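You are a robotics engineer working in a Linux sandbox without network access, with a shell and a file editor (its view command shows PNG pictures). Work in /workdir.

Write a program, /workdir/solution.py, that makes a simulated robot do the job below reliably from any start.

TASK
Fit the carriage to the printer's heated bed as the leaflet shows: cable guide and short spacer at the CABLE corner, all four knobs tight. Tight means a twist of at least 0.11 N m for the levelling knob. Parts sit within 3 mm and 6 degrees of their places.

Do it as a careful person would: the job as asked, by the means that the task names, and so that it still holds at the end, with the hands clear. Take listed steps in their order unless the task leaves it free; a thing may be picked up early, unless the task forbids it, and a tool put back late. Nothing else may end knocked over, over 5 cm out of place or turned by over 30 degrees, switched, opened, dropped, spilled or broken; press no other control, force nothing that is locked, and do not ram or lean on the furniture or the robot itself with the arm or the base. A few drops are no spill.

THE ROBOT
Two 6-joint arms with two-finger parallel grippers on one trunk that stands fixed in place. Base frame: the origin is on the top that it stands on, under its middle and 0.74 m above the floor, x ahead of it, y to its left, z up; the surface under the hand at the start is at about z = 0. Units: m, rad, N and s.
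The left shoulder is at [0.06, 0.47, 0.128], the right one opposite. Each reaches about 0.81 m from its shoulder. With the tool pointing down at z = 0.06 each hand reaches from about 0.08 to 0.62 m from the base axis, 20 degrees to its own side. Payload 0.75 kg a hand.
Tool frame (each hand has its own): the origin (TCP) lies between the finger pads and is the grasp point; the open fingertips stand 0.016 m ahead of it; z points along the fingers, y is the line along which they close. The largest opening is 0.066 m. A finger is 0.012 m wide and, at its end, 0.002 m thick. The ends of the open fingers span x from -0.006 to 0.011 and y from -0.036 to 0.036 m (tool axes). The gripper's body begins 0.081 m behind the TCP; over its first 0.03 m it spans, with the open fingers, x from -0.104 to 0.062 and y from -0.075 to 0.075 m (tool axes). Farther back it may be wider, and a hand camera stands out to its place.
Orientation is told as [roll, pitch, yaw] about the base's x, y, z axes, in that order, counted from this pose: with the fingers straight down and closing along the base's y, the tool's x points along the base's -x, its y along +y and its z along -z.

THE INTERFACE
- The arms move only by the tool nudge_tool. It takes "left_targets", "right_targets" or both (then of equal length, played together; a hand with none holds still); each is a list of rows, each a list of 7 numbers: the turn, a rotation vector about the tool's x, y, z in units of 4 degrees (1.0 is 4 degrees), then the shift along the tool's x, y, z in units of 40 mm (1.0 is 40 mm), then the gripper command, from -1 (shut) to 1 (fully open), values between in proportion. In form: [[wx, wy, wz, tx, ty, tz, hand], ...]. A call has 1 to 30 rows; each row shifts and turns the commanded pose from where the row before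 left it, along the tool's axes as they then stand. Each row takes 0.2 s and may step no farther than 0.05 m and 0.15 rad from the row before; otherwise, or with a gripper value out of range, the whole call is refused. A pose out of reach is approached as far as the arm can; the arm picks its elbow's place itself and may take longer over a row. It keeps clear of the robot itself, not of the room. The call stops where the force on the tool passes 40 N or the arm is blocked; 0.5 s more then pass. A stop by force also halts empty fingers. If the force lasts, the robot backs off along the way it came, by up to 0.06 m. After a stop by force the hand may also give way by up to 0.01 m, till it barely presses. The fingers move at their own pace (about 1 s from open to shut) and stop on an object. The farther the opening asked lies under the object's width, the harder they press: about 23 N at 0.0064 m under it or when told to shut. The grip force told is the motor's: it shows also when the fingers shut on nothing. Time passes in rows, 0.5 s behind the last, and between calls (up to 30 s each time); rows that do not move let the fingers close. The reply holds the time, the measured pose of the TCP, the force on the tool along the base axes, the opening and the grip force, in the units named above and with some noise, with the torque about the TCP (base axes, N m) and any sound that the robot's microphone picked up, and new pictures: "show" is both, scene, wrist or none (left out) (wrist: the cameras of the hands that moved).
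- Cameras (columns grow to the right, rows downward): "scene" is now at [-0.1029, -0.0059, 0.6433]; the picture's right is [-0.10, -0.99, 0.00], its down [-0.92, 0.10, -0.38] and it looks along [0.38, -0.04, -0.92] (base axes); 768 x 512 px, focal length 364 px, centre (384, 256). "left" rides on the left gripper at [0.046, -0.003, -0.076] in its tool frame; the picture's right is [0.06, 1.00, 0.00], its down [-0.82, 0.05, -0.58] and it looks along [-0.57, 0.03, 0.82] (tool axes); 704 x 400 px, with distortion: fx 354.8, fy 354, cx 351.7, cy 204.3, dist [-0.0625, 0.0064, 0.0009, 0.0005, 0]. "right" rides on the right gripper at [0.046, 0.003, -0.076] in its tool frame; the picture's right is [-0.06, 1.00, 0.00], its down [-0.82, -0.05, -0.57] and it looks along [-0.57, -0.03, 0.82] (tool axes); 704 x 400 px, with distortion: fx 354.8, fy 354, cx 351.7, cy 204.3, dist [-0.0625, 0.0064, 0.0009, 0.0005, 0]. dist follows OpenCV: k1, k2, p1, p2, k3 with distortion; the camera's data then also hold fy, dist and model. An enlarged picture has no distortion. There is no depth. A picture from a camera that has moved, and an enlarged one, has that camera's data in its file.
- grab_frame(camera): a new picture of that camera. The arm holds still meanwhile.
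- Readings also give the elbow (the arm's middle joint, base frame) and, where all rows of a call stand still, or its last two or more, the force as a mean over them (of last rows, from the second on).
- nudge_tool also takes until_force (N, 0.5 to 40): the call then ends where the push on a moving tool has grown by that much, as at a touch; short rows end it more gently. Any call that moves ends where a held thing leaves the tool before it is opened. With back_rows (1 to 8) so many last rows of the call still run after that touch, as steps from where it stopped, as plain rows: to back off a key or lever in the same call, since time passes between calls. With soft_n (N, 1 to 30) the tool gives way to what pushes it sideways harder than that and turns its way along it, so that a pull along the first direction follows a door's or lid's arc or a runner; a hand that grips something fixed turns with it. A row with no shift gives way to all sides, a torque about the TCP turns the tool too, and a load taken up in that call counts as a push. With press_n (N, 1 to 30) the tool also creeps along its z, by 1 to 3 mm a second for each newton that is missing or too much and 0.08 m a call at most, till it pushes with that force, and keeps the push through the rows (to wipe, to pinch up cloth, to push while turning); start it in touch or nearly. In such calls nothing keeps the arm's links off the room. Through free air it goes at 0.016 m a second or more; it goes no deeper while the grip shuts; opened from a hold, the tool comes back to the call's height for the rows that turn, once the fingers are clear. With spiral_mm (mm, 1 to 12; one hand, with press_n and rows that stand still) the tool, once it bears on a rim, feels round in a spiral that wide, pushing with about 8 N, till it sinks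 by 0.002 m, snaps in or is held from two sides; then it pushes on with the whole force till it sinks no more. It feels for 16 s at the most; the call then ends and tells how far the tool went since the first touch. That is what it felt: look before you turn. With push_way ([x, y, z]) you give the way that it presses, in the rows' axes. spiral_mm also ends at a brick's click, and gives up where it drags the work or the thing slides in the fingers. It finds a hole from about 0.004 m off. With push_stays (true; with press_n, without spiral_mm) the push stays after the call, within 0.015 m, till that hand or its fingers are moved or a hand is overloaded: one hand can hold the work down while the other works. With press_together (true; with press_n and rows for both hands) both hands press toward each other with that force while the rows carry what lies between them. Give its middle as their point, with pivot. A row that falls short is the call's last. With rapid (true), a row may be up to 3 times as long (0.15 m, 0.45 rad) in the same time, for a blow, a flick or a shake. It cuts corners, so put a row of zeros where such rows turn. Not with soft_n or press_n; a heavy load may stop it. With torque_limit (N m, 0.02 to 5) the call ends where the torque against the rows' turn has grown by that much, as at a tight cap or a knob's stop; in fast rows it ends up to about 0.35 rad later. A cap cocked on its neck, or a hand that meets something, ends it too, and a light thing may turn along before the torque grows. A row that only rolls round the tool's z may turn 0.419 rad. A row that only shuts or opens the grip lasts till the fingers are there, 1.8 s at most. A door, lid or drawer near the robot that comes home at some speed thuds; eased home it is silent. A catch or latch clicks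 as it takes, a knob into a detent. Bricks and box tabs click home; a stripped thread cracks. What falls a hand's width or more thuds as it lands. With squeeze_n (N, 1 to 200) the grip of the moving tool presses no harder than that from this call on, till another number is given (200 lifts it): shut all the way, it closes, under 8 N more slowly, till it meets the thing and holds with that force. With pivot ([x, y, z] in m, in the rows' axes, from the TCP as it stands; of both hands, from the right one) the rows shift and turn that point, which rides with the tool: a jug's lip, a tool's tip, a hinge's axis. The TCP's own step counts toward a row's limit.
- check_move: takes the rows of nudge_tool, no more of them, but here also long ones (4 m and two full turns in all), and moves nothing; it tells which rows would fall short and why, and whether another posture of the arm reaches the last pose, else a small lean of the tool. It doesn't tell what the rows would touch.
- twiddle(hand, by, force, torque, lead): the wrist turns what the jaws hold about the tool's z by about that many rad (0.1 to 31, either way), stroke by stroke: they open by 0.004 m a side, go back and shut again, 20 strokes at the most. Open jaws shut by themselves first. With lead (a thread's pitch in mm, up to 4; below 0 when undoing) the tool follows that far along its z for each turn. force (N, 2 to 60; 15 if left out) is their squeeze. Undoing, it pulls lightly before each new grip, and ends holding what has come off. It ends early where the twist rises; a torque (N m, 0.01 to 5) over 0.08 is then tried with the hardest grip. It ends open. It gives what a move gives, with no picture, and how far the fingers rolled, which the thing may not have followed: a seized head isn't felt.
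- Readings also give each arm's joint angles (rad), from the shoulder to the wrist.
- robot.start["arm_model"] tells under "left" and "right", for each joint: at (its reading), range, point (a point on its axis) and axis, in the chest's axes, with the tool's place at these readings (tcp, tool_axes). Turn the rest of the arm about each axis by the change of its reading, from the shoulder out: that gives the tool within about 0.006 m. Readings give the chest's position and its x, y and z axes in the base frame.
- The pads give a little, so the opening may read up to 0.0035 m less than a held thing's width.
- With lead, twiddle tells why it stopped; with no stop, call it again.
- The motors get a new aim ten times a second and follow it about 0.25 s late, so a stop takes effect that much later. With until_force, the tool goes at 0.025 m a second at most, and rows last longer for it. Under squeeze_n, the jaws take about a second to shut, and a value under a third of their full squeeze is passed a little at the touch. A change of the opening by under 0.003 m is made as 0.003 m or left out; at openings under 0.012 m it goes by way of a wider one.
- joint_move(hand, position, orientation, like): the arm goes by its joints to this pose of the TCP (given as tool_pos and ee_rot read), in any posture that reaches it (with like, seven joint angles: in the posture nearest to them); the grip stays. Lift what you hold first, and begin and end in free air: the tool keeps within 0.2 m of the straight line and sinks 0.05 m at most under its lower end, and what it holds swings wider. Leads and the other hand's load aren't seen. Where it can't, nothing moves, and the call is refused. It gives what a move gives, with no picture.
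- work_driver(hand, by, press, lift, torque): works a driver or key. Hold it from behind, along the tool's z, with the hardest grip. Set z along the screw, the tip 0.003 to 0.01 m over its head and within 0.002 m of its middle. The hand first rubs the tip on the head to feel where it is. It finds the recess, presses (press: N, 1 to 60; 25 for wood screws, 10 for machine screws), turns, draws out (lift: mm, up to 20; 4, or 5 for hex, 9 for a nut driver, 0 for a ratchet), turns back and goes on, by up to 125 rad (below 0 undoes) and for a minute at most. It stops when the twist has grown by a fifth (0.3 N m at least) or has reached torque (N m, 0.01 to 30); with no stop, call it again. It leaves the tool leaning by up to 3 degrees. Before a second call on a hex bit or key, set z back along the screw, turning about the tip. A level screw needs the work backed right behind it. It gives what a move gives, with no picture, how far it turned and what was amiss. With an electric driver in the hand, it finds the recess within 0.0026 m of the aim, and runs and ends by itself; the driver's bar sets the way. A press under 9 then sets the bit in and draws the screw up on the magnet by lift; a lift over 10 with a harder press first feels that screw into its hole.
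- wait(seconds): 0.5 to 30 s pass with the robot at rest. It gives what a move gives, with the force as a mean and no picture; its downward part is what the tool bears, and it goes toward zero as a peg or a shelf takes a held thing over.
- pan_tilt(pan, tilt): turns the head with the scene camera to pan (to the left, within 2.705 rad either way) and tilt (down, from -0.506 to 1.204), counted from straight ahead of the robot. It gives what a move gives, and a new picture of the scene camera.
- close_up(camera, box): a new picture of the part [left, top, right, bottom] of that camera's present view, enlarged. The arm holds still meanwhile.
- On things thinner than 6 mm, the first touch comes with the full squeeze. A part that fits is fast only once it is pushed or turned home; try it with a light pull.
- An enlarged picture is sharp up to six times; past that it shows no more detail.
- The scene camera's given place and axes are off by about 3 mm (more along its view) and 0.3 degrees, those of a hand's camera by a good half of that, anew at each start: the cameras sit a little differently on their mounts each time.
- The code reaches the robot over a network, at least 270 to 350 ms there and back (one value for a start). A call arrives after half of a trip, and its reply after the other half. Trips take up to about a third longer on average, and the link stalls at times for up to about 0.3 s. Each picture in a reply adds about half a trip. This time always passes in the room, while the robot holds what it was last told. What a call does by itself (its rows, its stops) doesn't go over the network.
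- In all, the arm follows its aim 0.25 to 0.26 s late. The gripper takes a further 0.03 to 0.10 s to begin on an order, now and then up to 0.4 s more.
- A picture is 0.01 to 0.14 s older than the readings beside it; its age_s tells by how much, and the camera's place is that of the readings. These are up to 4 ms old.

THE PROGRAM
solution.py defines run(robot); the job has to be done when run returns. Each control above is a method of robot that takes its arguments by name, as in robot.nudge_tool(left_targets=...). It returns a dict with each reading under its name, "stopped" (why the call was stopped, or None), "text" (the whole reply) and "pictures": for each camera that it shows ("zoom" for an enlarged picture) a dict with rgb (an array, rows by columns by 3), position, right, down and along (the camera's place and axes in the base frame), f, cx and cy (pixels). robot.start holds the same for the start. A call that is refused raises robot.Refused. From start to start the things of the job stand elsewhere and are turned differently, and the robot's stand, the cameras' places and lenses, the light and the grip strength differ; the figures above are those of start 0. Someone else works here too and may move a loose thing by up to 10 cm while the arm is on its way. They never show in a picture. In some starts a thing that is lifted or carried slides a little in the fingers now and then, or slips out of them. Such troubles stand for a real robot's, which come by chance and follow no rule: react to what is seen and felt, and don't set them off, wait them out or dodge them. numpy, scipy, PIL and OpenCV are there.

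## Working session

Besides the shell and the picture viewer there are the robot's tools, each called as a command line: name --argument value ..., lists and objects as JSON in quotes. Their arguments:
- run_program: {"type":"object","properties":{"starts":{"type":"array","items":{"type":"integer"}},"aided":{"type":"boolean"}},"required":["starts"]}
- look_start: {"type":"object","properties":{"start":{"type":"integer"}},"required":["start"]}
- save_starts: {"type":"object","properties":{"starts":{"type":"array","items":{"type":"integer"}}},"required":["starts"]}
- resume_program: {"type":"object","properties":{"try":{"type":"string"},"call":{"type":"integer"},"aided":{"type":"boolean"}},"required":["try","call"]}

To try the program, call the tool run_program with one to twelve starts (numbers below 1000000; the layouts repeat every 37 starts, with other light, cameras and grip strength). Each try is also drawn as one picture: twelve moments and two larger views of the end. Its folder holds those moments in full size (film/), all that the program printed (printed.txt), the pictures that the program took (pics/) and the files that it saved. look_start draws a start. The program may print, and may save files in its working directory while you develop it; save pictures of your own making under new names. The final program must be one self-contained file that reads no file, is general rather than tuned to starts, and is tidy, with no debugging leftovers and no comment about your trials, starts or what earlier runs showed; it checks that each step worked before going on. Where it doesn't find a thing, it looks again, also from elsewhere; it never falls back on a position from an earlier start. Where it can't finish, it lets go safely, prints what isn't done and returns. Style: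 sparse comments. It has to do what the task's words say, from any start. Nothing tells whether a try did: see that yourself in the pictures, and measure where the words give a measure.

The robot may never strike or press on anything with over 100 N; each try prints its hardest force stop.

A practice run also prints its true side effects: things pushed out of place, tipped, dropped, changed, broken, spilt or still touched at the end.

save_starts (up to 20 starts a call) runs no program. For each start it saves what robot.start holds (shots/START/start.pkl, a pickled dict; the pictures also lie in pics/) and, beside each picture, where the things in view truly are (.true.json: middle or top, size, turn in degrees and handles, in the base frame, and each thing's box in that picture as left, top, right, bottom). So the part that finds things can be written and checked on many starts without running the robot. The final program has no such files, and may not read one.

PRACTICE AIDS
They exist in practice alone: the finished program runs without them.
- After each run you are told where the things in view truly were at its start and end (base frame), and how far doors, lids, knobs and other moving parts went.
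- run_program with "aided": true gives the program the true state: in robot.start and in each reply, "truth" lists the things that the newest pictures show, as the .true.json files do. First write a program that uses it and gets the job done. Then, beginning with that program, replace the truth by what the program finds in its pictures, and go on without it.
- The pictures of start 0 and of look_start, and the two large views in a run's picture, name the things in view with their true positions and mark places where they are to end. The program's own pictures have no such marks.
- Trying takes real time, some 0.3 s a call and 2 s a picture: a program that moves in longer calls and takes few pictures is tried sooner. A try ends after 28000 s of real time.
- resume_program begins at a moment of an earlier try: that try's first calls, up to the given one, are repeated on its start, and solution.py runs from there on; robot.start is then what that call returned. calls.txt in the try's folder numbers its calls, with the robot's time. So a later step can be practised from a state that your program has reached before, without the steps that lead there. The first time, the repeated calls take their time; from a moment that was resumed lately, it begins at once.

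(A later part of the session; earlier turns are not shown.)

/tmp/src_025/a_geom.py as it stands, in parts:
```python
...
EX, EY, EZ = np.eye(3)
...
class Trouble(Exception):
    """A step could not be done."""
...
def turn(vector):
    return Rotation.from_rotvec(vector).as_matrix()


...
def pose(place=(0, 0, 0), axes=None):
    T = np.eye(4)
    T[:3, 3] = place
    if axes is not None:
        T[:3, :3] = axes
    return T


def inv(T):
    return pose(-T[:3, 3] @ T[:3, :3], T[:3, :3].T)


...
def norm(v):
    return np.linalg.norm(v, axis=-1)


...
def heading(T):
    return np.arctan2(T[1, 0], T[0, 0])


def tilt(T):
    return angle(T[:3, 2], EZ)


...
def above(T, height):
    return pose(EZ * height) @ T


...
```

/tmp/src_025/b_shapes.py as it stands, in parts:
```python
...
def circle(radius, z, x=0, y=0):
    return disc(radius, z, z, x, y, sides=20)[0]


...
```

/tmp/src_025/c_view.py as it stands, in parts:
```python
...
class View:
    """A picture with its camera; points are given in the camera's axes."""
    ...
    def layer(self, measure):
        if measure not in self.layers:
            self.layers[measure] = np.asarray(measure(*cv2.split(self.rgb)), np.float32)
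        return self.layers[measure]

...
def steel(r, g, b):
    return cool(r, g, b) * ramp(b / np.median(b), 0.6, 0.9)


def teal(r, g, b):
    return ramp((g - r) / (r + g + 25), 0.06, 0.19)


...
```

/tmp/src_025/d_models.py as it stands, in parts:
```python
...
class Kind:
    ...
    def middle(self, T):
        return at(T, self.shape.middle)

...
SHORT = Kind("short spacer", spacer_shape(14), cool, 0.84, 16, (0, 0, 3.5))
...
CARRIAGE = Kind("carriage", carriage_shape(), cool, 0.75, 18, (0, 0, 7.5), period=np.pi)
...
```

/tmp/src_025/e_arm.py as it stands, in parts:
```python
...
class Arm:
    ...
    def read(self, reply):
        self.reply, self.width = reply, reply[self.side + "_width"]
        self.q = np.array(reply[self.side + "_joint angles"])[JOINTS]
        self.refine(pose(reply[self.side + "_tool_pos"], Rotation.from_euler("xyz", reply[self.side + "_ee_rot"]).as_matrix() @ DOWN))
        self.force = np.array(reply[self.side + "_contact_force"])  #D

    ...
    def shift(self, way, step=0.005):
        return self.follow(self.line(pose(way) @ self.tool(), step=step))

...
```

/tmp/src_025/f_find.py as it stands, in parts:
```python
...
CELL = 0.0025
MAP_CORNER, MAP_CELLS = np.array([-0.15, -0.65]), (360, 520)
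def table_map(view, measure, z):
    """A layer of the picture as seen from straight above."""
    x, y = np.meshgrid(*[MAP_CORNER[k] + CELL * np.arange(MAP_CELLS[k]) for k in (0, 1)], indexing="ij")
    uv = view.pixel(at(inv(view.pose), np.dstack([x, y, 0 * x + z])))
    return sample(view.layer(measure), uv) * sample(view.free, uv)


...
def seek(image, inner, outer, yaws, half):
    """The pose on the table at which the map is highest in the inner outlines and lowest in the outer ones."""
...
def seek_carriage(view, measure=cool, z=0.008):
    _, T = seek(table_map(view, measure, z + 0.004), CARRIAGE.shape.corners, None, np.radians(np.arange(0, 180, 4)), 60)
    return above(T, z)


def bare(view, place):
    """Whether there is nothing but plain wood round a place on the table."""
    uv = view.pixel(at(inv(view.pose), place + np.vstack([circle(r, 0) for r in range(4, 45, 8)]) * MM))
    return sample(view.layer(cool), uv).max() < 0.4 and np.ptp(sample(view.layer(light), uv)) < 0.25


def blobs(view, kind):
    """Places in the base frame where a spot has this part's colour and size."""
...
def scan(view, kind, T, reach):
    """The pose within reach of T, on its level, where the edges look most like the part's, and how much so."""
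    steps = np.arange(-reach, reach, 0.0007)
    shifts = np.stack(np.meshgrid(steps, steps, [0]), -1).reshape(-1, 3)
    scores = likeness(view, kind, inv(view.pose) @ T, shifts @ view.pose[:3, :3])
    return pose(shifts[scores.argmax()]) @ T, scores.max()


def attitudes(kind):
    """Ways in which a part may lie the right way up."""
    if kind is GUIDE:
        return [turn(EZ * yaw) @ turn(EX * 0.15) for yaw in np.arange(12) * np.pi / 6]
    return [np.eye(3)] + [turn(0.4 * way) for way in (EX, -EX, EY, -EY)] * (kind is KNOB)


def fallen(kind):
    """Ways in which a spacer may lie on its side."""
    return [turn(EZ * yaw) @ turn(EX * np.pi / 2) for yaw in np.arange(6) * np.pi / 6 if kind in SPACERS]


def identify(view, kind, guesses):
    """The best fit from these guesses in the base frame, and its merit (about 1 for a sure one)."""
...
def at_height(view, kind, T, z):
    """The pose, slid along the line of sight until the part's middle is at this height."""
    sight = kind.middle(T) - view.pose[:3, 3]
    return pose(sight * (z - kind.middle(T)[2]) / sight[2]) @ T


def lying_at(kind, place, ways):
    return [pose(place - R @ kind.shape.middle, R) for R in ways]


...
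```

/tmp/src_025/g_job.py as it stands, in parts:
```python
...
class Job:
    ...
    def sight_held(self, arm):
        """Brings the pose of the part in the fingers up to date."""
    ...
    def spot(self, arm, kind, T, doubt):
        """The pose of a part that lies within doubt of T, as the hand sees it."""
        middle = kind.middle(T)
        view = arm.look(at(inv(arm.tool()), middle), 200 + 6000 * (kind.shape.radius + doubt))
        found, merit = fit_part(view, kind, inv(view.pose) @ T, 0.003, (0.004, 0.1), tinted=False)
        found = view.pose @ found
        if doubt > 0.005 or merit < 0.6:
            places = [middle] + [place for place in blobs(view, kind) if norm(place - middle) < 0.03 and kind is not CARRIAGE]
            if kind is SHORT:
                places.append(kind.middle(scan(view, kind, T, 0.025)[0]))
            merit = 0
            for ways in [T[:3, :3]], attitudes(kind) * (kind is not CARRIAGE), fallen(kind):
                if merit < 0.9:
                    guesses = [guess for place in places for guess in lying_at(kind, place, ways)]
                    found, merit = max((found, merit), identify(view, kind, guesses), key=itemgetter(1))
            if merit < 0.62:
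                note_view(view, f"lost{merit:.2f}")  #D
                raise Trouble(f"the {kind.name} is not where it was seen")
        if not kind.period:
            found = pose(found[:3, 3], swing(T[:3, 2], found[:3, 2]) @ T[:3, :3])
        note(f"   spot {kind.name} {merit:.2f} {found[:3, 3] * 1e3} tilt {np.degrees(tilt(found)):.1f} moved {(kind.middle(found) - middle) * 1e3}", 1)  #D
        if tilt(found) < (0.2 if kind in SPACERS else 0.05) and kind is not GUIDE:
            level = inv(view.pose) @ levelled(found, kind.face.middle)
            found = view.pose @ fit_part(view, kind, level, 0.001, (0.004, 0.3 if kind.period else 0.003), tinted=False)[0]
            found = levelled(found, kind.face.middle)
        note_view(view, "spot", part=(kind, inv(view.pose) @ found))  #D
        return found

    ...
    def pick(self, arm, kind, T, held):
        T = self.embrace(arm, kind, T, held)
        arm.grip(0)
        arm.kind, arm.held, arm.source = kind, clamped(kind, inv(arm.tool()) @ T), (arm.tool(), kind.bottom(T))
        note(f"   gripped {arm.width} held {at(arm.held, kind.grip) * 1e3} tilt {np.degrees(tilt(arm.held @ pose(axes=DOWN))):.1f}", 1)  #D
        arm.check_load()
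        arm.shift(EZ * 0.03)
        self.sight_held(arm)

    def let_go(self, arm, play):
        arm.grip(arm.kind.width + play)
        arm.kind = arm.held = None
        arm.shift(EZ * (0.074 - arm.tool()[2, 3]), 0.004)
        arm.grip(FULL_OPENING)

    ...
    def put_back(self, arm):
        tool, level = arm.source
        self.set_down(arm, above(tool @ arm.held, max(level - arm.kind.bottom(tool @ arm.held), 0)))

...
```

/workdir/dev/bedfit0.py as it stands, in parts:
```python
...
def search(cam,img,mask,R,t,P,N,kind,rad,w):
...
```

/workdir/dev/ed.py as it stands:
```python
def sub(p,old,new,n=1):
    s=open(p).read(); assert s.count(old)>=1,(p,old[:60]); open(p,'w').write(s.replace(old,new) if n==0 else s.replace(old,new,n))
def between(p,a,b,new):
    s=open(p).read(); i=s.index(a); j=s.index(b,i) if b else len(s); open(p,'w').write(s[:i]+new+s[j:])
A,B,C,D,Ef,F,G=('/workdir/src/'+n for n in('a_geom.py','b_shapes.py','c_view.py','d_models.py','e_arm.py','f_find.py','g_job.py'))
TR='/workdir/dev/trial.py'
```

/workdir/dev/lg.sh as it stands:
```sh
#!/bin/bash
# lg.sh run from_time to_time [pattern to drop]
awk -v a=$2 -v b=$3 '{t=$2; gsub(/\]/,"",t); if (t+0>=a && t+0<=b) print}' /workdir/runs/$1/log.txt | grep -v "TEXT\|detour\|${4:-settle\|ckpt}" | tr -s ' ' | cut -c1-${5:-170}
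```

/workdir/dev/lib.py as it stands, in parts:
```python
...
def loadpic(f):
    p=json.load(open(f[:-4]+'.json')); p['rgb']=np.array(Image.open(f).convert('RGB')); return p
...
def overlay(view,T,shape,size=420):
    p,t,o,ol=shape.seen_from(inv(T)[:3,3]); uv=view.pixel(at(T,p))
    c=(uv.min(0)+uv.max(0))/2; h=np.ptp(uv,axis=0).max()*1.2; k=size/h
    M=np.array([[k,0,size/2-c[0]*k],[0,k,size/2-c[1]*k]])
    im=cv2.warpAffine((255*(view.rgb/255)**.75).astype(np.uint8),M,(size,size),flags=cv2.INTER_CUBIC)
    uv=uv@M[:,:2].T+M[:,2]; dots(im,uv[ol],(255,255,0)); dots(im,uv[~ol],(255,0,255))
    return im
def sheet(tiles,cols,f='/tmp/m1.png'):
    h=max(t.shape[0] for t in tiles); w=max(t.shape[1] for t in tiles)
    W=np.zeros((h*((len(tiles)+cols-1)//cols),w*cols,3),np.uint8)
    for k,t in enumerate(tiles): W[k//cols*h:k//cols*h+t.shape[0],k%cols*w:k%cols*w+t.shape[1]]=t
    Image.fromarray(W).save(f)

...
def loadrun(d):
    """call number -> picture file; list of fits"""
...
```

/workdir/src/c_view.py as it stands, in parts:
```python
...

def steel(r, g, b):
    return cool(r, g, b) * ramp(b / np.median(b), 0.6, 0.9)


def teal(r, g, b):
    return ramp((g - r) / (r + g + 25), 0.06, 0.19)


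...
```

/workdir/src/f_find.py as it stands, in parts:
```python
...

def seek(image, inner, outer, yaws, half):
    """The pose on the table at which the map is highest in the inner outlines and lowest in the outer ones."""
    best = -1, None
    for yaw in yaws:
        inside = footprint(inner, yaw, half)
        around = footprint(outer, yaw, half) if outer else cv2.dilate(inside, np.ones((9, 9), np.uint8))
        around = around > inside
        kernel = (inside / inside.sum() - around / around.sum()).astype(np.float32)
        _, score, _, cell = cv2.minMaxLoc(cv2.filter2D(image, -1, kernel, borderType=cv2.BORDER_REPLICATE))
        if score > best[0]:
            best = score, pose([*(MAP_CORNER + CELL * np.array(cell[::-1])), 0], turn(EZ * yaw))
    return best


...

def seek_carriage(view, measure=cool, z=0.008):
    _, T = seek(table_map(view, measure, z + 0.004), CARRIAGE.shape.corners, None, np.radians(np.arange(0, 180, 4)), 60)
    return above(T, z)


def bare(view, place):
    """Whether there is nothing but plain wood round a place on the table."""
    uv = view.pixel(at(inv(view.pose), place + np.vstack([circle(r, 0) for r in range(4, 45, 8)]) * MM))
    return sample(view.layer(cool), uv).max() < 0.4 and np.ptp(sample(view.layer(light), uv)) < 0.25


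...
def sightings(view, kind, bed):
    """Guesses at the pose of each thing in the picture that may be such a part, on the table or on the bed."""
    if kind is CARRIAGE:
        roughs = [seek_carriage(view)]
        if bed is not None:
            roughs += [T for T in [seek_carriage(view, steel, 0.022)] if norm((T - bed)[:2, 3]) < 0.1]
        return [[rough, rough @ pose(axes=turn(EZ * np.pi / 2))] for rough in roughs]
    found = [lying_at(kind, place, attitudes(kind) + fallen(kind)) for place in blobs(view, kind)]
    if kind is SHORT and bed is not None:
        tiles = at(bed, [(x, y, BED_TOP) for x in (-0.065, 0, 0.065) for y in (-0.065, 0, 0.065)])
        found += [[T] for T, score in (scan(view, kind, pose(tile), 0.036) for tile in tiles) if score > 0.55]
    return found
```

View /tmp/m.png

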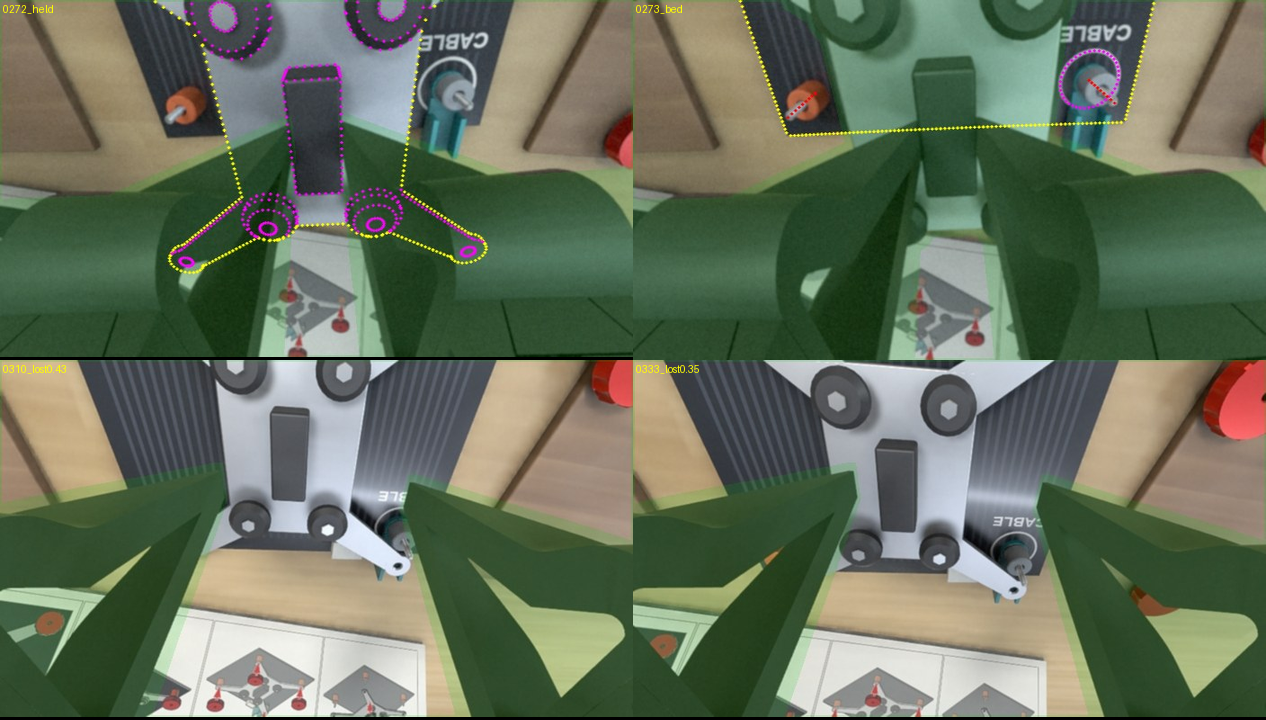

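View /tmp/m2.png

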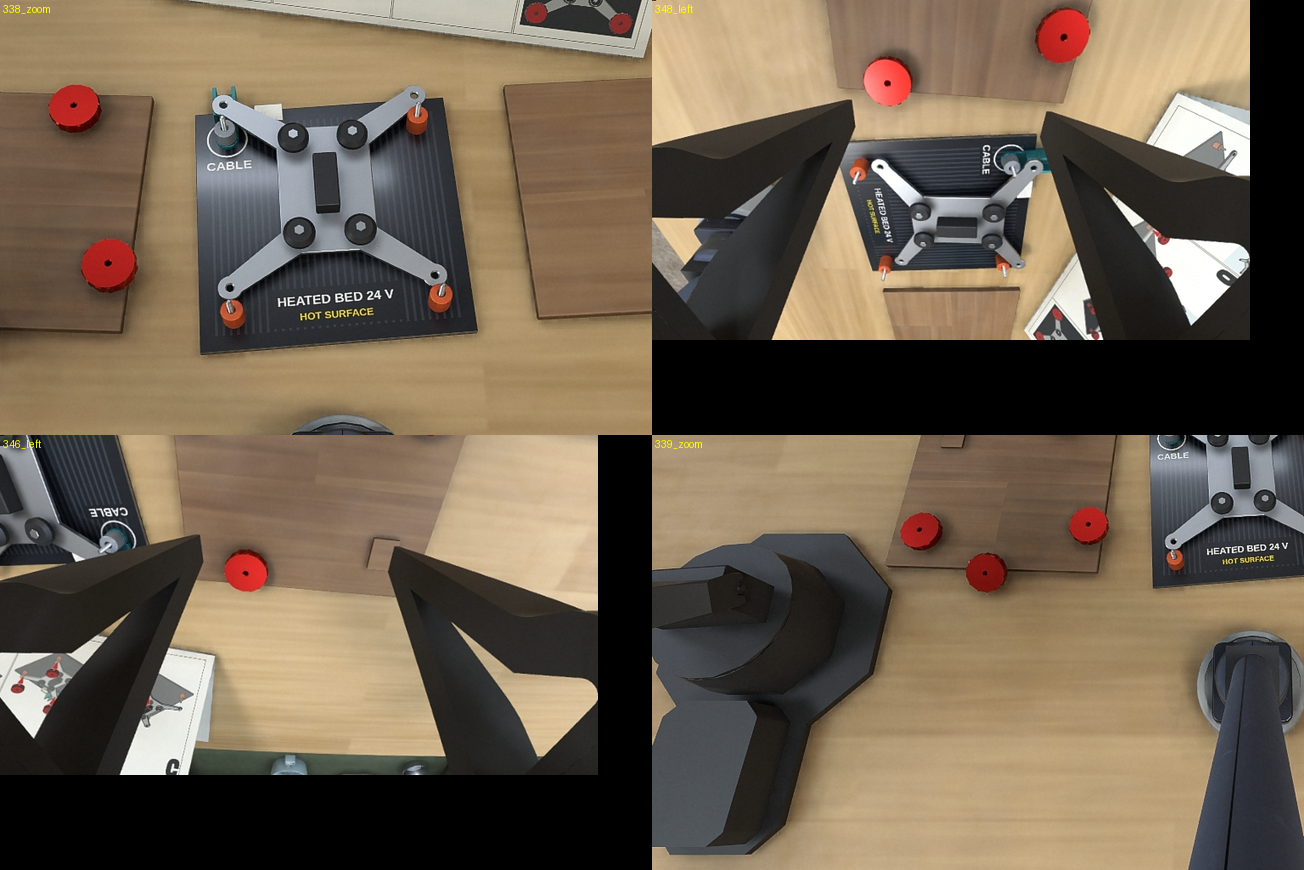

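```bash
cd /workdir && sed -n 12,40p dev/lib.py; ls runs/ | grep -E "^01[5-9]" | tr '\n' ' '; grep -l "carriage is not" runs/*/log.txt
```

```text
def overlay(view,T,shape,size=420):
    p,t,o,ol=shape.seen_from(inv(T)[:3,3]); uv=view.pixel(at(T,p))
    c=(uv.min(0)+uv.max(0))/2; h=np.ptp(uv,axis=0).max()*1.2; k=size/h
    M=np.array([[k,0,size/2-c[0]*k],[0,k,size/2-c[1]*k]])
    im=cv2.warpAffine((255*(view.rgb/255)**.75).astype(np.uint8),M,(size,size),flags=cv2.INTER_CUBIC)
    uv=uv@M[:,:2].T+M[:,2]; dots(im,uv[ol],(255,255,0)); dots(im,uv[~ol],(255,0,255))
    return im
def sheet(tiles,cols,f='/tmp/m1.png'):
    h=max(t.shape[0] for t in tiles); w=max(t.shape[1] for t in tiles)
    W=np.zeros((h*((len(tiles)+cols-1)//cols),w*cols,3),np.uint8)
    for k,t in enumerate(tiles): W[k//cols*h:k//cols*h+t.shape[0],k%cols*w:k%cols*w+t.shape[1]]=t
    Image.fromarray(W).save(f)

def note(*a,**k): pass
def note_reply(*a,**k): pass
def note_view(*a,**k): pass

def loadrun(d):
    """call number -> picture file; list of fits"""
    d='/workdir/runs/'+d
    calls=[l.split() for l in open(d+'/calls.txt')]
    nums=[int(c[0]) for c in calls if c[-1] in('close_up','grab_frame','pan_tilt')]
    fs=sorted((f for f in glob.glob(d+'/pics/*.png') if not os.path.basename(f).startswith('000_')),key=lambda f:int(os.path.basename(f).split('_')[0]))
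    pics=dict(zip(nums[::-1],fs[::-1])); fits=[]
    with open(d+'/fits.pkl','rb') as f:
        while True:
            try: fits.append(pickle.load(f))
            except EOFError: break
    return pics,fits
016_start1 016_start10 016_start14 016_start18 016_start19 016_start4 016_start5 016_start9 017_start10 017_start11 017_start19 017_start2 017_start3 017_start4 017_start6 017_start7 017_start8 017_start9 018_start0 018_start12 018_start13 018_start15 018_start16 018_start17 018_start3 018_start37 018_start38 018_start4 018_start42 018_start49 019_start20 019_start21 019_start22 019_start23 019_start24 019_start25 019_start26 019_start40 019_start41 019_start51 019_start75 019_start79 runs/016_start9/log.txt
runs/018_start37/log.txt
runs/018_start38/log.txt
runs/018_start49/log.txt
runs/019_start75/log.txt
runs/025_start74/log.txt
```

```bash
cd /workdir && cat src/b_shapes.py | sed -n 1,69p; python3 - <<'E'
import glob,re,numpy as np
n=0
for f in sorted(glob.glob('/workdir/runs/01[6-9]*/log.txt')+glob.glob('/workdir/runs/02[45]*/log.txt')):
    L=[l for l in open(f) if not re.search('TEXT|settle|detour|slide',l)]
    for a,b in zip(L,L[1:]):
        if 'gripped' in a and 'sight held' in b:
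            n+=1; d=np.array(re.search(r'moved \[(.*?)\]',b)[1].split(),float)
            if d[2]>3.5: print(f.split('/')[3],' '.join(b.split())[:100])
print(n)
E
```

```text
# ---------------------------------------------------------------- shapes (given in mm, origin under the bore)

def slab(outline, z0, z1):
    return [np.c_[outline, np.full(len(outline), z)] for z in (z0, z1)]


def box(x0, x1, y0, y1, z0, z1):
    return slab([[x0, y0], [x1, y0], [x1, y1], [x0, y1]], z0, z1)


def disc(radius, z0, z1, x=0, y=0, top=None, sides=36):
    a = np.linspace(0, 2 * np.pi, sides, endpoint=False)
    ring = np.c_[np.cos(a), np.sin(a), 0 * a]
    return [ring * radius + [x, y, z0], ring * (top or radius) + [x, y, z1]]


def circle(radius, z, x=0, y=0):
    return disc(radius, z, z, x, y, sides=20)[0]


class Shape:
    """A union of convex solids, each between a low and a high outline, with points along its edges and further rims."""

    def __init__(self, solids, rims=(), step=1.5):
        edges, planes, self.first, self.corners = [], [], [], []

        def edge(a, b, n1, n2, smooth=False):
            count = max(1, round(norm(b - a) / MM / step))
            edges.extend(np.r_[a + (b - a) * (k + 0.5) / count, unit(b - a), n1, n2, smooth] for k in range(count))

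        for low, high in solids:
            low, high = low * MM, high * MM
            normals = unit(np.cross(np.roll(low, -1, 0) - low, high - low) / MM ** 2)
            self.first.append(len(planes))
            self.corners.append(np.vstack([low, high]))
            planes += [np.r_[n, n @ p] for n, p in zip([*normals, EZ, -EZ], [*low, high[0], low[0]])]
            for i, n in enumerate(normals):
                j = (i + 1) % len(low)
                edge(high[i], high[j], n, EZ)
                edge(low[i], low[j], n, -EZ)
                edge(low[i], high[i], n, normals[i - 1], len(low) > 8)
        self.planes, edges = np.array(planes), np.array(edges)
        p, n1, n2 = edges[:, :3], edges[:, 6:9], edges[:, 9:12]
        edges = list(edges[np.minimum(self.distance(p + (0.5 * n1 - 0.15 * n2) * MM), self.distance(p + (0.5 * n2 - 0.15 * n1) * MM)) > 0])
        for rim in rims:
            for a, b in zip(rim * MM, np.roll(rim, -1, 0) * MM):
                edge(a, b, 2 * EZ, 2 * EZ)
        self.edges = np.array(edges)
        self.hull = np.vstack(self.corners)
        self.middle = (self.hull.min(0) + self.hull.max(0)) / 2
        self.radius = norm(self.hull - self.middle).max()

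    def distance(self, points):
        return np.maximum.reduceat(points @ self.planes[:, :3].T - self.planes[:, 3], self.first, 1).min(1)

    def seen_from(self, eye):
        """Visible edge points, their tangents and outward directions, and whether they lie on the outline."""
        p, t, n1, n2, smooth = np.split(self.edges, [3, 6, 9, 12], 1)
        f1, f2 = ((eye - p) * n1).sum(1) > 0, ((eye - p) * n2).sum(1) > 0
        keep = (f1 != f2) | (f1 & f2 & (smooth[:, 0] == 0))
        p, t, out = p[keep], t[keep], (n1 + n2)[keep]
        slope = (p + 0.28 * MM * out - eye) @ self.planes[:, :3].T + 1e-12
        reach = (self.planes[:, 3] - self.planes[:, :3] @ eye) / slope
        enter = np.maximum.reduceat(np.where(slope < 0, reach, -np.inf), self.first, 1)
        hit = enter < np.minimum.reduceat(np.where(slope > 0, reach, np.inf), self.first, 1)
        shown = ~(hit & (enter < 1)).any(1)
        return p[shown], t[shown], unit(out[shown]), ~hit.any(1)[shown]

017_start4 [759 1435] sight held 0.83 moved [ 0.14 -0.15 7.9 ] [ 0.18 -7.05 -0.55] width 0.0381
025_start74 [269 479] sight held 0.88 moved [ 0.33 -0.11 7.59] [-0.22 -0.03 -0.01] width 0.0175
882
```

```bash
cd /workdir && cat > /tmp/w1.py <<'E'
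exec(open('/workdir/dev/lib.py').read())
def seek_wheels(view, near, reach):
    z=0.025
    image = table_map(view, light, z)
    x, y = np.ogrid[:MAP_CELLS[0], :MAP_CELLS[1]]
    shown = (image > 0) & (np.hypot(MAP_CORNER[0] + CELL * x - near[0], MAP_CORNER[1] + CELL * y - near[1]) < reach)
    wheels = [corners for corners in CARRIAGE.shape.corners if corners[:, 2].max() > 0.005]
    return seek((np.median(image[shown]) - image) * shown, wheels, CARRIAGE.shape.corners, np.radians(np.arange(0, 180, 4)), 60)
import re
tiles=[]
for run in sys.argv[1:]:
    pics,fits=loadrun(run)
    log=open(f'/workdir/runs/{run}/log.txt').read()
    beds=[(int(m[1]),np.array(m[2].split(),float)) for m in re.finditer(r'\[(\d+) \d+\] bed \[(.*?)\]',log)]
    t0=[int(m[1]) for m in re.finditer(r'\[(\d+) \d+\] TROUBLE the carriage',log)]
    t0=t0[0] if t0 else [int(m[1]) for m in re.finditer(r'\[(\d+) \d+\] placed carriage',log)][0]
    for call,b in [x for x in beds if x[0]>t0][:1]:
        view=View(loadpic(pics[call])); t=time.time()
        s,T=seek_wheels(view,b[:2],0.17); t=time.time()-t
        for z in (0.012,):
            F,merit=identify(view,CARRIAGE,[above(T,z)])
            print(run,call,round(s,2),T[:2,3],round(np.degrees(heading(T))),'->',round(merit,2),CARRIAGE.middle(at_height(view,CARRIAGE,F,0.025)),round(np.degrees(tilt(F)),1),round(t,2))
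        tiles.append(overlay(view,inv(view.pose)@F,CARRIAGE.shape,330))
sheet(tiles,4)
E
python3 /tmp/w1.py 025_start74 016_start9 018_start37 018_start38 018_start49 019_start75 024_start78 024_start44 024_start88 024_start116 024_start57 025_start58
```

```text
025_start74 292 0.68 [0.235 0.012] 96 -> 0.91 [0.235 0.013 0.025] 4.4 0.27
016_start9 301 0.4 [ 0.34 -0.09] 92 -> 0.4 [ 0.335 -0.085  0.025] 5.7 0.25
018_start37 481 0.38 [ 0.115 -0.037] 156 -> 0.36 [ 0.109 -0.033  0.025] 13.2 0.24
018_start38 451 0.32 [ 0.372 -0.005] 28 -> 0.26 [ 0.371 -0.005  0.025] 3.4 0.25
018_start49 488 0.35 [ 0.133 -0.035] 160 -> 0.36 [ 0.128 -0.029  0.025] 14.7 0.25
019_start75 337 0.34 [ 0.335 -0.035] 96 -> 0.4 [ 0.324 -0.031  0.025] 19.8 0.25
024_start78 377 0.71 [ 0.305 -0.073] 88 -> 0.9 [ 0.307 -0.072  0.025] 0.3 0.25
024_start44 338 0.79 [ 0.277 -0.035] 92 -> 0.93 [ 0.279 -0.035  0.025] 0.1 0.24
024_start88 370 0.66 [ 0.33  -0.083] 168 -> 0.87 [ 0.332 -0.083  0.025] 0.3 0.25
024_start116 521 0.73 [0.287 0.06 ] 96 -> 0.82 [0.289 0.06  0.025] 0.2 0.24
024_start57 523 0.67 [0.22  0.015] 88 -> 0.84 [0.221 0.014 0.025] 0.1 0.25
025_start58 346 0.76 [ 0.26  -0.012] 88 -> 0.93 [ 0.262 -0.013  0.025] 0.2 0.25
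```

View /tmp/m1.png

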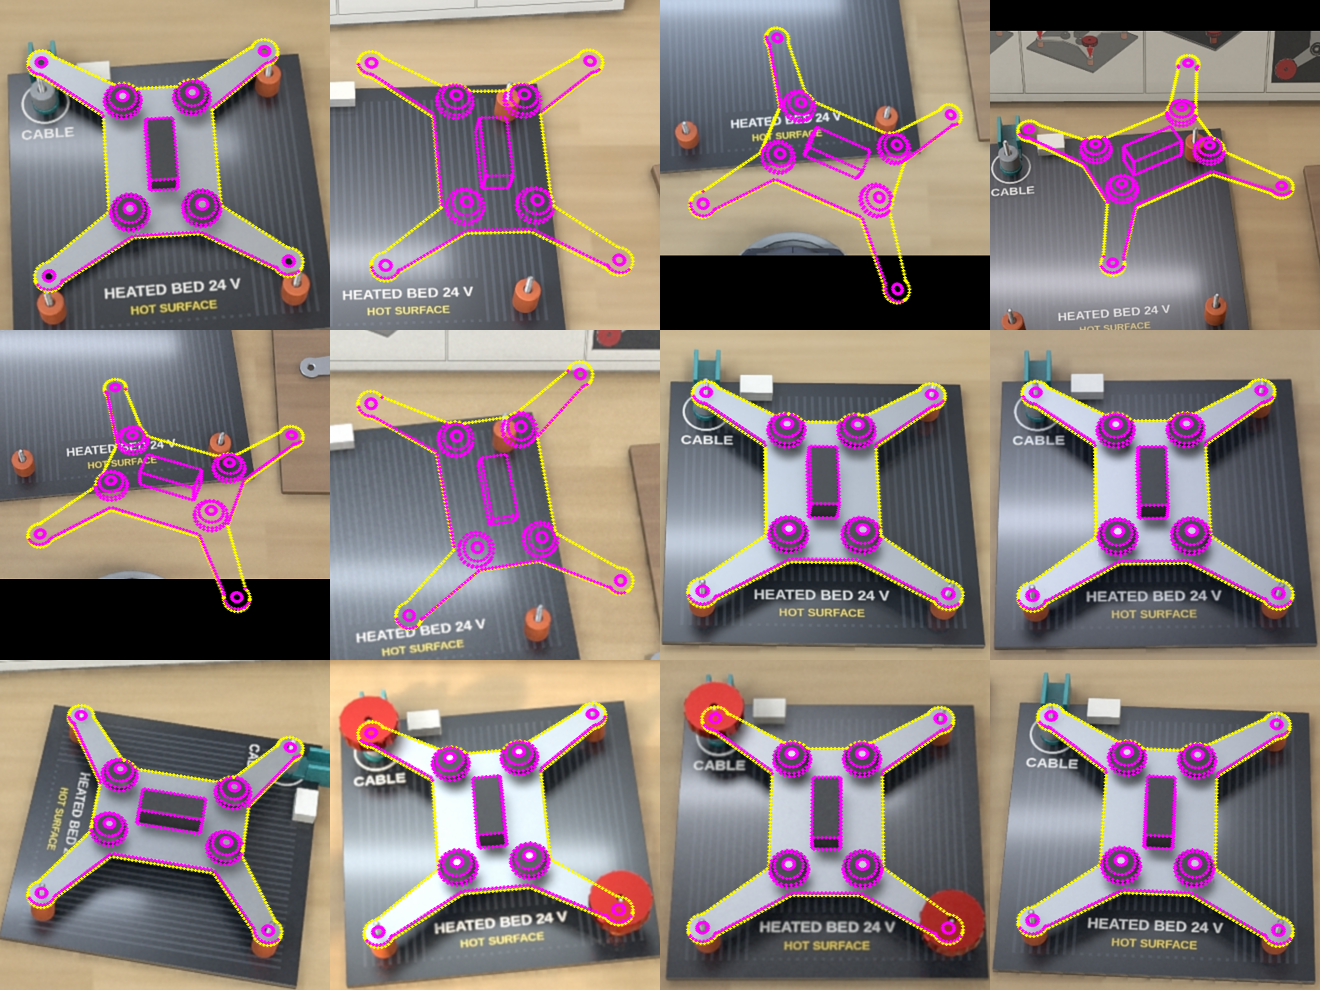

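```bash
cd /workdir && python3 - <<'E'
exec(open('dev/ed.py').read())
between(F,'def seek_carriage(','def bare(','''def seek_carriage(view):
    """The carriage on the table, by its grey outline."""
    _, T = seek(table_map(view, cool, 0.012), CARRIAGE.shape.corners, None, np.radians(np.arange(0, 180, 4)), 60)
    return above(T, 0.008)


def seek_wheels(view, near, reach, yaws):
    """The carriage within reach of a pose, on any ground, by the dark wheels and block on its plate."""
    image = table_map(view, light, near[2, 3] + 0.014)
    x, y = np.ogrid[:MAP_CELLS[0], :MAP_CELLS[1]]
    corner = MAP_CORNER - near[:2, 3]
    shown = (image > 0) & (np.hypot(corner[0] + CELL * x, corner[1] + CELL * y) < reach + 0.08)
    wheels = [corners for corners in CARRIAGE.shape.corners if corners[:, 2].max() > 0.005]
    darkness = (image[shown].sum() / max(shown.sum(), 1) - image) * shown
    return above(seek(darkness, wheels, CARRIAGE.shape.corners, heading(near) + np.radians(yaws), 60)[1], near[2, 3])


''')
between(F,'    if kind is CARRIAGE:\n        roughs','    found = [lying_at','''    if kind is CARRIAGE:
        rough = seek_carriage(view)
        found = [[rough, rough @ pose(axes=turn(EZ * np.pi / 2))]]
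        return found if bed is None else found + [[seek_wheels(view, above(bed, 0.014), 0.1, np.arange(0, 180, 4))]]
''')
s=open(F).read()
s+='''

def recognise(view, kind, T):
    """The pose of a part that lies near T in any way, and its merit."""
    middle = kind.middle(T)
    if kind is CARRIAGE:
        rounds = [T], [seek_wheels(view, T, 0.03, np.arange(-24, 25, 3))]
    else:
        places = [middle] + [place for place in blobs(view, kind) if norm(place - middle) < 0.03]
        if kind is SHORT:
            places.append(kind.middle(scan(view, kind, T, 0.025)[0]))
        rounds = [[guess for place in places for guess in lying_at(kind, place, ways)]
                  for ways in ([T[:3, :3]], attitudes(kind), fallen(kind))]
    best = T, 0
    for guesses in rounds:
        if best[1] < 0.9:
            best = max(best, identify(view, kind, guesses), key=itemgetter(1))
    return best
'''
open(F,'w').write(s)
between(G,'            places = [middle] + [place for','            if merit < 0.62:','''            found, merit = recognise(view, kind, T)
''')
between(C,'def steel(','def teal(','')
sub(G,'''        arm.shift(EZ * 0.03)
        self.sight_held(arm)

''','''        arm.shift(EZ * 0.03)
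        taken = arm.held
        self.sight_held(arm)
        if (arm.held - taken)[2, 3] > 0.005:
            self.put_back(arm)
            raise Trouble(f"the {kind.name} has slid to the fingertips")

''')
E
cat > /tmp/w2.py <<'E'
exec(open('/workdir/dev/lib.py').read())
rng=np.random.default_rng(1); tiles=[]
def getview(pics,f):
    v=View(loadpic(pics[f[0]])); v.pose=f[2]; v.free=np.unpackbits(f[3])[:v.free.size].reshape(v.free.shape); return v
pics,fits=loadrun('025_start74')
for f in [f for f in fits if f[1].startswith('lost')][:8]:
    v=getview(pics,f); T=pose([0.24,0.02,0.018]+rng.normal(size=3)*[.004,.004,.004],turn(EZ*np.radians(96)))
    t=time.time(); F,m=recognise(v,CARRIAGE,T); print(f[0],f[1],round(m,2),CARRIAGE.middle(F),round(np.degrees(tilt(F)),1),round(np.degrees(heading(F))),round(time.time()-t,1))
    tiles.append(overlay(v,inv(v.pose)@F,CARRIAGE.shape,330))
for run in sorted(os.listdir('/workdir/runs')):
    if run.startswith('025'):
        pics,fits=loadrun(run); f=[f for f in fits if f[1]=='spot' and f[5][0]=='carriage'][0]
        v=getview(pics,f); T0=v.pose@f[5][1]; out=[]
        for k in range(3):
            T=pose(rng.normal(size=3)*[.012,.012,.005])@T0@pose(axes=turn(rng.normal(size=3)*[.05,.05,.1]))
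            F,m=recognise(v,CARRIAGE,T); out.append(f"{m:.2f}/{norm((F-T0)[:3,3])*1e3:.1f}({norm((T-T0)[:2,3])*1e3:.0f})")
        print(run,out)
sheet(tiles,4)
E
python3 /tmp/w2.py
```

```text
310 lost0.43 0.95 [0.237 0.01  0.021] 4.4 94 0.2
333 lost0.35 0.95 [0.238 0.008 0.024] 4.3 94 0.2
376 lost0.24 0.9 [0.234 0.007 0.021] 4.8 94 0.2
419 lost0.28 0.42 [0.232 0.052 0.02 ] 15.6 95 0.2
463 lost0.33 0.53 [0.231 0.055 0.018] 2.5 95 0.2
506 lost0.25 0.92 [0.234 0.007 0.021] 4.7 94 0.2
550 lost0.47 0.96 [0.238 0.01  0.022] 4.4 94 0.2
592 lost0.26 0.95 [0.234 0.008 0.021] 4.6 94 0.3
025_start125 ['1.02/0.1(40)', '1.02/0.1(29)', '1.02/0.1(21)']
025_start39 ['1.02/0.1(11)', '1.02/0.1(13)', '1.02/0.1(17)']
025_start45 ['1.05/0.0(3)', '1.05/0.0(10)', '1.04/0.0(13)']
025_start47 ['0.97/0.1(6)', '0.97/0.1(13)', '0.97/0.1(11)']
025_start50 ['1.04/0.1(2)', '1.04/0.1(8)', '1.04/0.1(21)']
025_start53 ['1.01/0.1(0)', '1.01/0.1(26)', '1.01/0.1(17)']
025_start54 ['1.04/0.1(6)', '1.04/0.1(13)', '1.04/0.1(8)']
025_start56 ['1.00/0.1(12)', '1.00/0.1(14)', '1.00/0.1(8)']
025_start58 ['1.04/0.0(7)', '1.04/0.0(22)', '1.04/0.0(6)']
025_start74 ['1.05/0.1(9)', '1.05/0.1(35)', '1.05/0.1(14)']
025_start77 ['1.03/0.1(8)', '1.03/0.1(10)', '1.03/0.1(6)']
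025_start86 ['1.04/0.1(4)', '1.04/0.1(16)', '1.04/0.1(6)']
```

```bash
cd /workdir && python3 - <<'E'
exec(open('dev/ed.py').read())
sub(F,'def seek(image, inner, outer, yaws, half):','def seek(image, inner, outer, yaws, half, within=None):')
sub(F,'borderType=cv2.BORDER_REPLICATE))\n        if score','borderType=cv2.BORDER_REPLICATE), within)\n        if score')
between(F,'def seek_wheels(','def bare(','''def seek_wheels(view, near, reach, turns):
    """The carriage within reach of a pose, on any ground, by the dark wheels and block on its plate."""
    image = table_map(view, light, near[2, 3] + 0.014)
    darkness = (np.median(view.layer(light)[view.free > 0]) - image) * (image > 0)
    middle = np.round((near[:2, 3] - MAP_CORNER) / CELL).astype(int)[::-1].tolist()
    within = cv2.circle(np.zeros(MAP_CELLS, np.uint8), middle, round(reach / CELL), 1, -1)
    wheels = [corners for corners in CARRIAGE.shape.corners if corners[:, 2].max() > 0.005]
    _, T = seek(darkness.astype(np.float32), wheels, CARRIAGE.shape.corners, heading(near) + np.radians(turns), 60, within)
    return above(T, near[2, 3])


''')
E
python3 /tmp/w2.py; sed -i '/^def seek_wheels/,/^    return seek/d; s/s,T=seek_wheels(view,b\[:2\],0.17)/s=0; T=seek_wheels(view,pose([*b[:2],0.014]),0.12,np.arange(0,180,4))/; s/\[above(T,z)\]/[T]/' /tmp/w1.py; cp /tmp/m1.png /tmp/m3.png; python3 /tmp/w1.py 025_start74 016_start9 018_start37 019_start75 024_start78 024_start44 024_start88 024_start116 024_start57 025_start58
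```

```text
310 lost0.43 0.95 [0.237 0.01  0.021] 4.4 94 0.2
333 lost0.35 0.95 [0.238 0.008 0.024] 4.3 94 0.2
376 lost0.24 0.9 [0.234 0.007 0.021] 4.8 94 0.2
419 lost0.28 0.38 [0.239 0.051 0.028] 21.5 94 0.2
463 lost0.33 0.94 [0.236 0.009 0.022] 4.5 94 0.2
506 lost0.25 0.92 [0.234 0.007 0.021] 4.7 94 0.2
550 lost0.47 0.96 [0.238 0.01  0.022] 4.4 94 0.2
592 lost0.26 0.95 [0.234 0.008 0.021] 4.6 94 0.3
025_start125 ['1.02/0.1(40)', '1.02/0.1(29)', '1.02/0.1(21)']
025_start39 ['1.02/0.1(11)', '1.02/0.1(13)', '1.02/0.1(17)']
025_start45 ['1.05/0.0(3)', '1.05/0.0(10)', '1.04/0.0(13)']
025_start47 ['0.97/0.1(6)', '0.97/0.1(13)', '0.97/0.1(11)']
025_start50 ['1.04/0.1(2)', '1.04/0.1(8)', '1.04/0.1(21)']
025_start53 ['1.01/0.1(0)', '1.01/0.1(26)', '1.01/0.1(17)']
025_start54 ['1.04/0.1(6)', '1.04/0.1(13)', '1.04/0.1(8)']
025_start56 ['1.00/0.1(12)', '1.00/0.1(14)', '1.00/0.1(8)']
025_start58 ['1.04/0.0(7)', '1.04/0.0(22)', '1.04/0.0(6)']
025_start74 ['1.05/0.1(9)', '1.05/0.1(35)', '1.05/0.1(14)']
025_start77 ['1.03/0.1(8)', '1.03/0.1(10)', '1.03/0.1(6)']
025_start86 ['1.04/0.1(4)', '1.04/0.1(16)', '1.04/0.1(6)']
025_start74 292 0 [0.233 0.012] 96 -> 0.91 [0.235 0.013 0.025] 4.4 0.27
016_start9 301 0 [ 0.34 -0.09] 88 -> 0.4 [ 0.331 -0.086  0.025] 22.8 0.26
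018_start37 481 0 [ 0.115 -0.037] 156 -> 0.38 [ 0.117 -0.04   0.025] 28.9 0.26
019_start75 337 0 [ 0.37  -0.005] 36 -> 0.3 [ 0.37  -0.005  0.025] 0.8 0.26
024_start78 377 0 [ 0.305 -0.073] 88 -> 0.9 [ 0.307 -0.072  0.025] 0.3 0.25
024_start44 338 0 [ 0.275 -0.035] 92 -> 0.93 [ 0.279 -0.035  0.025] 0.1 0.24
024_start88 370 0 [ 0.328 -0.083] 168 -> 0.87 [ 0.332 -0.083  0.025] 0.3 0.25
024_start116 521 0 [0.287 0.06 ] 96 -> 0.82 [0.289 0.06  0.025] 0.2 0.25
024_start57 523 0 [0.22  0.015] 88 -> 0.84 [0.221 0.014 0.025] 0.1 0.25
025_start58 346 0 [ 0.26  -0.012] 88 -> 0.93 [ 0.262 -0.013  0.025] 0.2 0.26
```

View /tmp/m3.png

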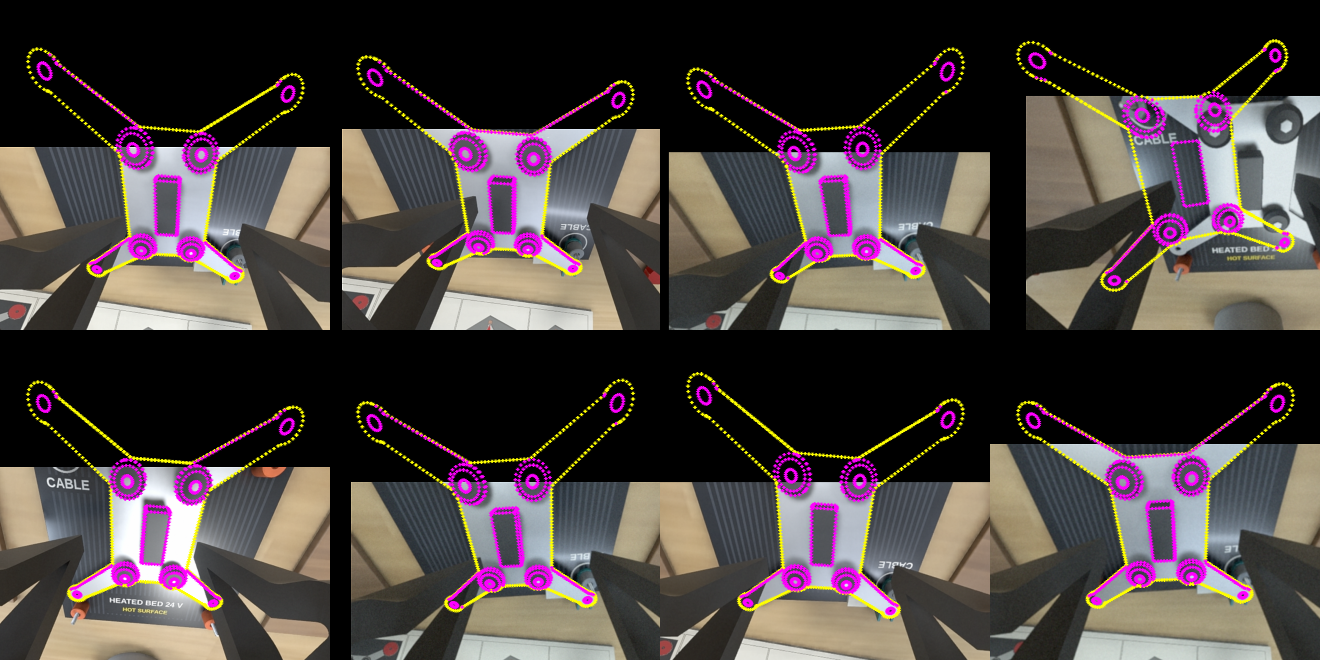

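```bash
cd /workdir && grep -h "STOPPED stopped" runs/025*/log.txt | grep -v "torque grew" | cut -c1-150; sh dev/lg.sh 025_start58 880 990 'settle\|snug' 200 | head -60
```

```text
[257 479]    STOPPED stopped in row 1 (right hand): the force on the tool passed its limit at 40 N (the readings are from after the stop); the command
[193 372]    STOPPED stopped in row 1 (left hand): the force on the tool passed its limit at 40 N (the readings are from after the stop); the commande
[472 935]    STOPPED stopped in row 3 (left hand): the force on the tool passed its limit at 57 N (the readings are from after the stop); the commande
[726 1489]    STOPPED stopped in row 3 (left hand): the force on the tool passed its limit at 47 N (the readings are from after the stop); the command
[146 279]    STOPPED stopped in row 1 (right hand): the force on the tool passed its limit at 40 N (the readings are from after the stop); the command
[225 409]    STOPPED stopped in row 1 (left hand): the force on the tool passed its limit at 40 N (the readings are from after the stop); the commande
[274 490]    STOPPED stopped in row 3 (right hand): the held thing left the tool; the commanded pose is now the measured one :: lead [  7.91 -51.73  1
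[80 142]    STOPPED stopped in row 1 (left hand): the force on the tool passed its limit at 40 N (the readings are from after the stop); the commanded
[146 258]    STOPPED stopped in row 1 (right hand): the force on the tool passed its limit at 40 N (the readings are from after the stop); the command
[186 329]    STOPPED stopped in row 1 (left hand): the force on the tool passed its limit at 40 N (the readings are from after the stop); the commande
[537 1051]    STOPPED stopped in row 2 (left hand): the force on the tool passed its limit at 42 N (the readings are from after the stop); the command
[445 886] rolled to 2.30 turned 37.6 twist 0.046 w 0.0378 F [-2.9 3. -0.3]
[448 891] spot knob 0.90 [339.24 56.07 27.6 ] tilt 0.2 moved [-0.1 0.16 -0.63]
[448 891] stroke miss [-0.85 -0.3 1.78] turned 37.6
[451 898] STOPPED stopped in row 6 (left hand): the torque grew by the amount asked; the commanded pose is now the measured one :: lead [ -0.63 -18.8 -5.34 2.86 0.03 -3822.62]
[458 910] rolled to -1.21 turned 38.8 twist 0.224 w 0.0378 F [ 2.2 -4.8 1.9]
[463 918] ckpt 7 False call 463
[465 924] spot knob 1.01 [187.8 294.87 8.53] tilt 30.0 moved [ 6.91 -2.28 -1.41]
[465 924] knob by left cost 4.62 lean 0.00 direct False
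[469 930] spot knob 0.84 [188.47 294.99 7.54] tilt 30.2 moved [ 0.65 0.11 -0.99]
[469 930] pick miss [ 0.92 -0.18 18.2 ]
[470 932] slide 18.2 told 7.0 went [ 2.48 -0.28 -5.67] F [-1.3 -1.6 6.7] shakes 0
[471 934] slide 18.2 told 13.2 went [ 4.92 -0.94 -11.15] F [-2.6 -1.4 8.9] shakes 0
[472 935] STOPPED stopped in row 3 (left hand): the force on the tool passed its limit at 57 N (the readings are from after the stop); the commanded pose is now the measured one :: lead [-19.29 32.15 
[473 936] slide 18.2 told 19.1 went [ 4.38 -1.43 -11.1 ] F [ 2.6 -2.7 -8.9] shakes 0
[473 936] TROUBLE the fingers don't get round the knob
[478 946] bed [ 0.26 -0.01 0. -0. -0. -1.61] [0.96 0.8 0.98 0. 0.78]
[480 946] knob at [0.09 0.15 0.02] 1.02
[480 946] knob at [0.18 0.3 0.02] 1.07
[480 946] knob at [0.2 0.24 0.02] 1.06
[483 954] spot knob 1.02 [209.04 236.11 10.01] tilt 0.2 moved [ 5.91 -3.23 1.01]
[483 954] knob by left cost 3.15 lean 0.00 direct False
[487 963] spot knob 0.78 [209.68 235.97 9.61] tilt 0.2 moved [ 0.67 -0.11 -0.43]
[487 963] pick miss [ 0.66 0.23 17.11]
[488 966] slide 17.1 told 7.0 went [-1.25 -0.45 -7.23] F [ 0.3 -1.4 5.7] shakes 0
[489 967] slide 17.1 told 14.2 went [ -0.8 -0.17 -14.44] F [-0.6 -3.1 6.3] shakes 0
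[490 968] slide 17.1 told 16.9 went [ -0.9 0.13 -17.19] F [ 1.4 -2.1 6. ] shakes 0
[491 970] gripped 0.039 held [ 2.9 0. 15.74] tilt 0.0
[493 972] sight held 0.85 moved [0.36 0.13 0.47] [-0.3 0.07 -0. ] width 0.039
[493 972] rest 0.99 of 9 [-0.07 0. 0. ]
[496 979] sight held 0.84 moved [ 0.11 -0.03 -0.12] [ 0.08 0.14 -0. ] width 0.039
[497 979] sight bed 1 1 [0.89 0.86 0.93 0.2 0.69] moved [4.29 4.62 0.09] [-0.03 0.12 -0.46]
[500 987] slide 9.9 told 3.5 went [-0.29 -0.01 -3.58] F [ 2.2 -2.3 4.6] shakes 0
[501 988] slide 9.9 told 7.1 went [-0.57 0.78 -6.38] F [ 2. -3.1 3.3] shakes 0
[502 989] slide 9.9 told 9.9 went [-0.38 0.38 -6.55] F [ 2.2 -2.1 12.5] shakes 0
```

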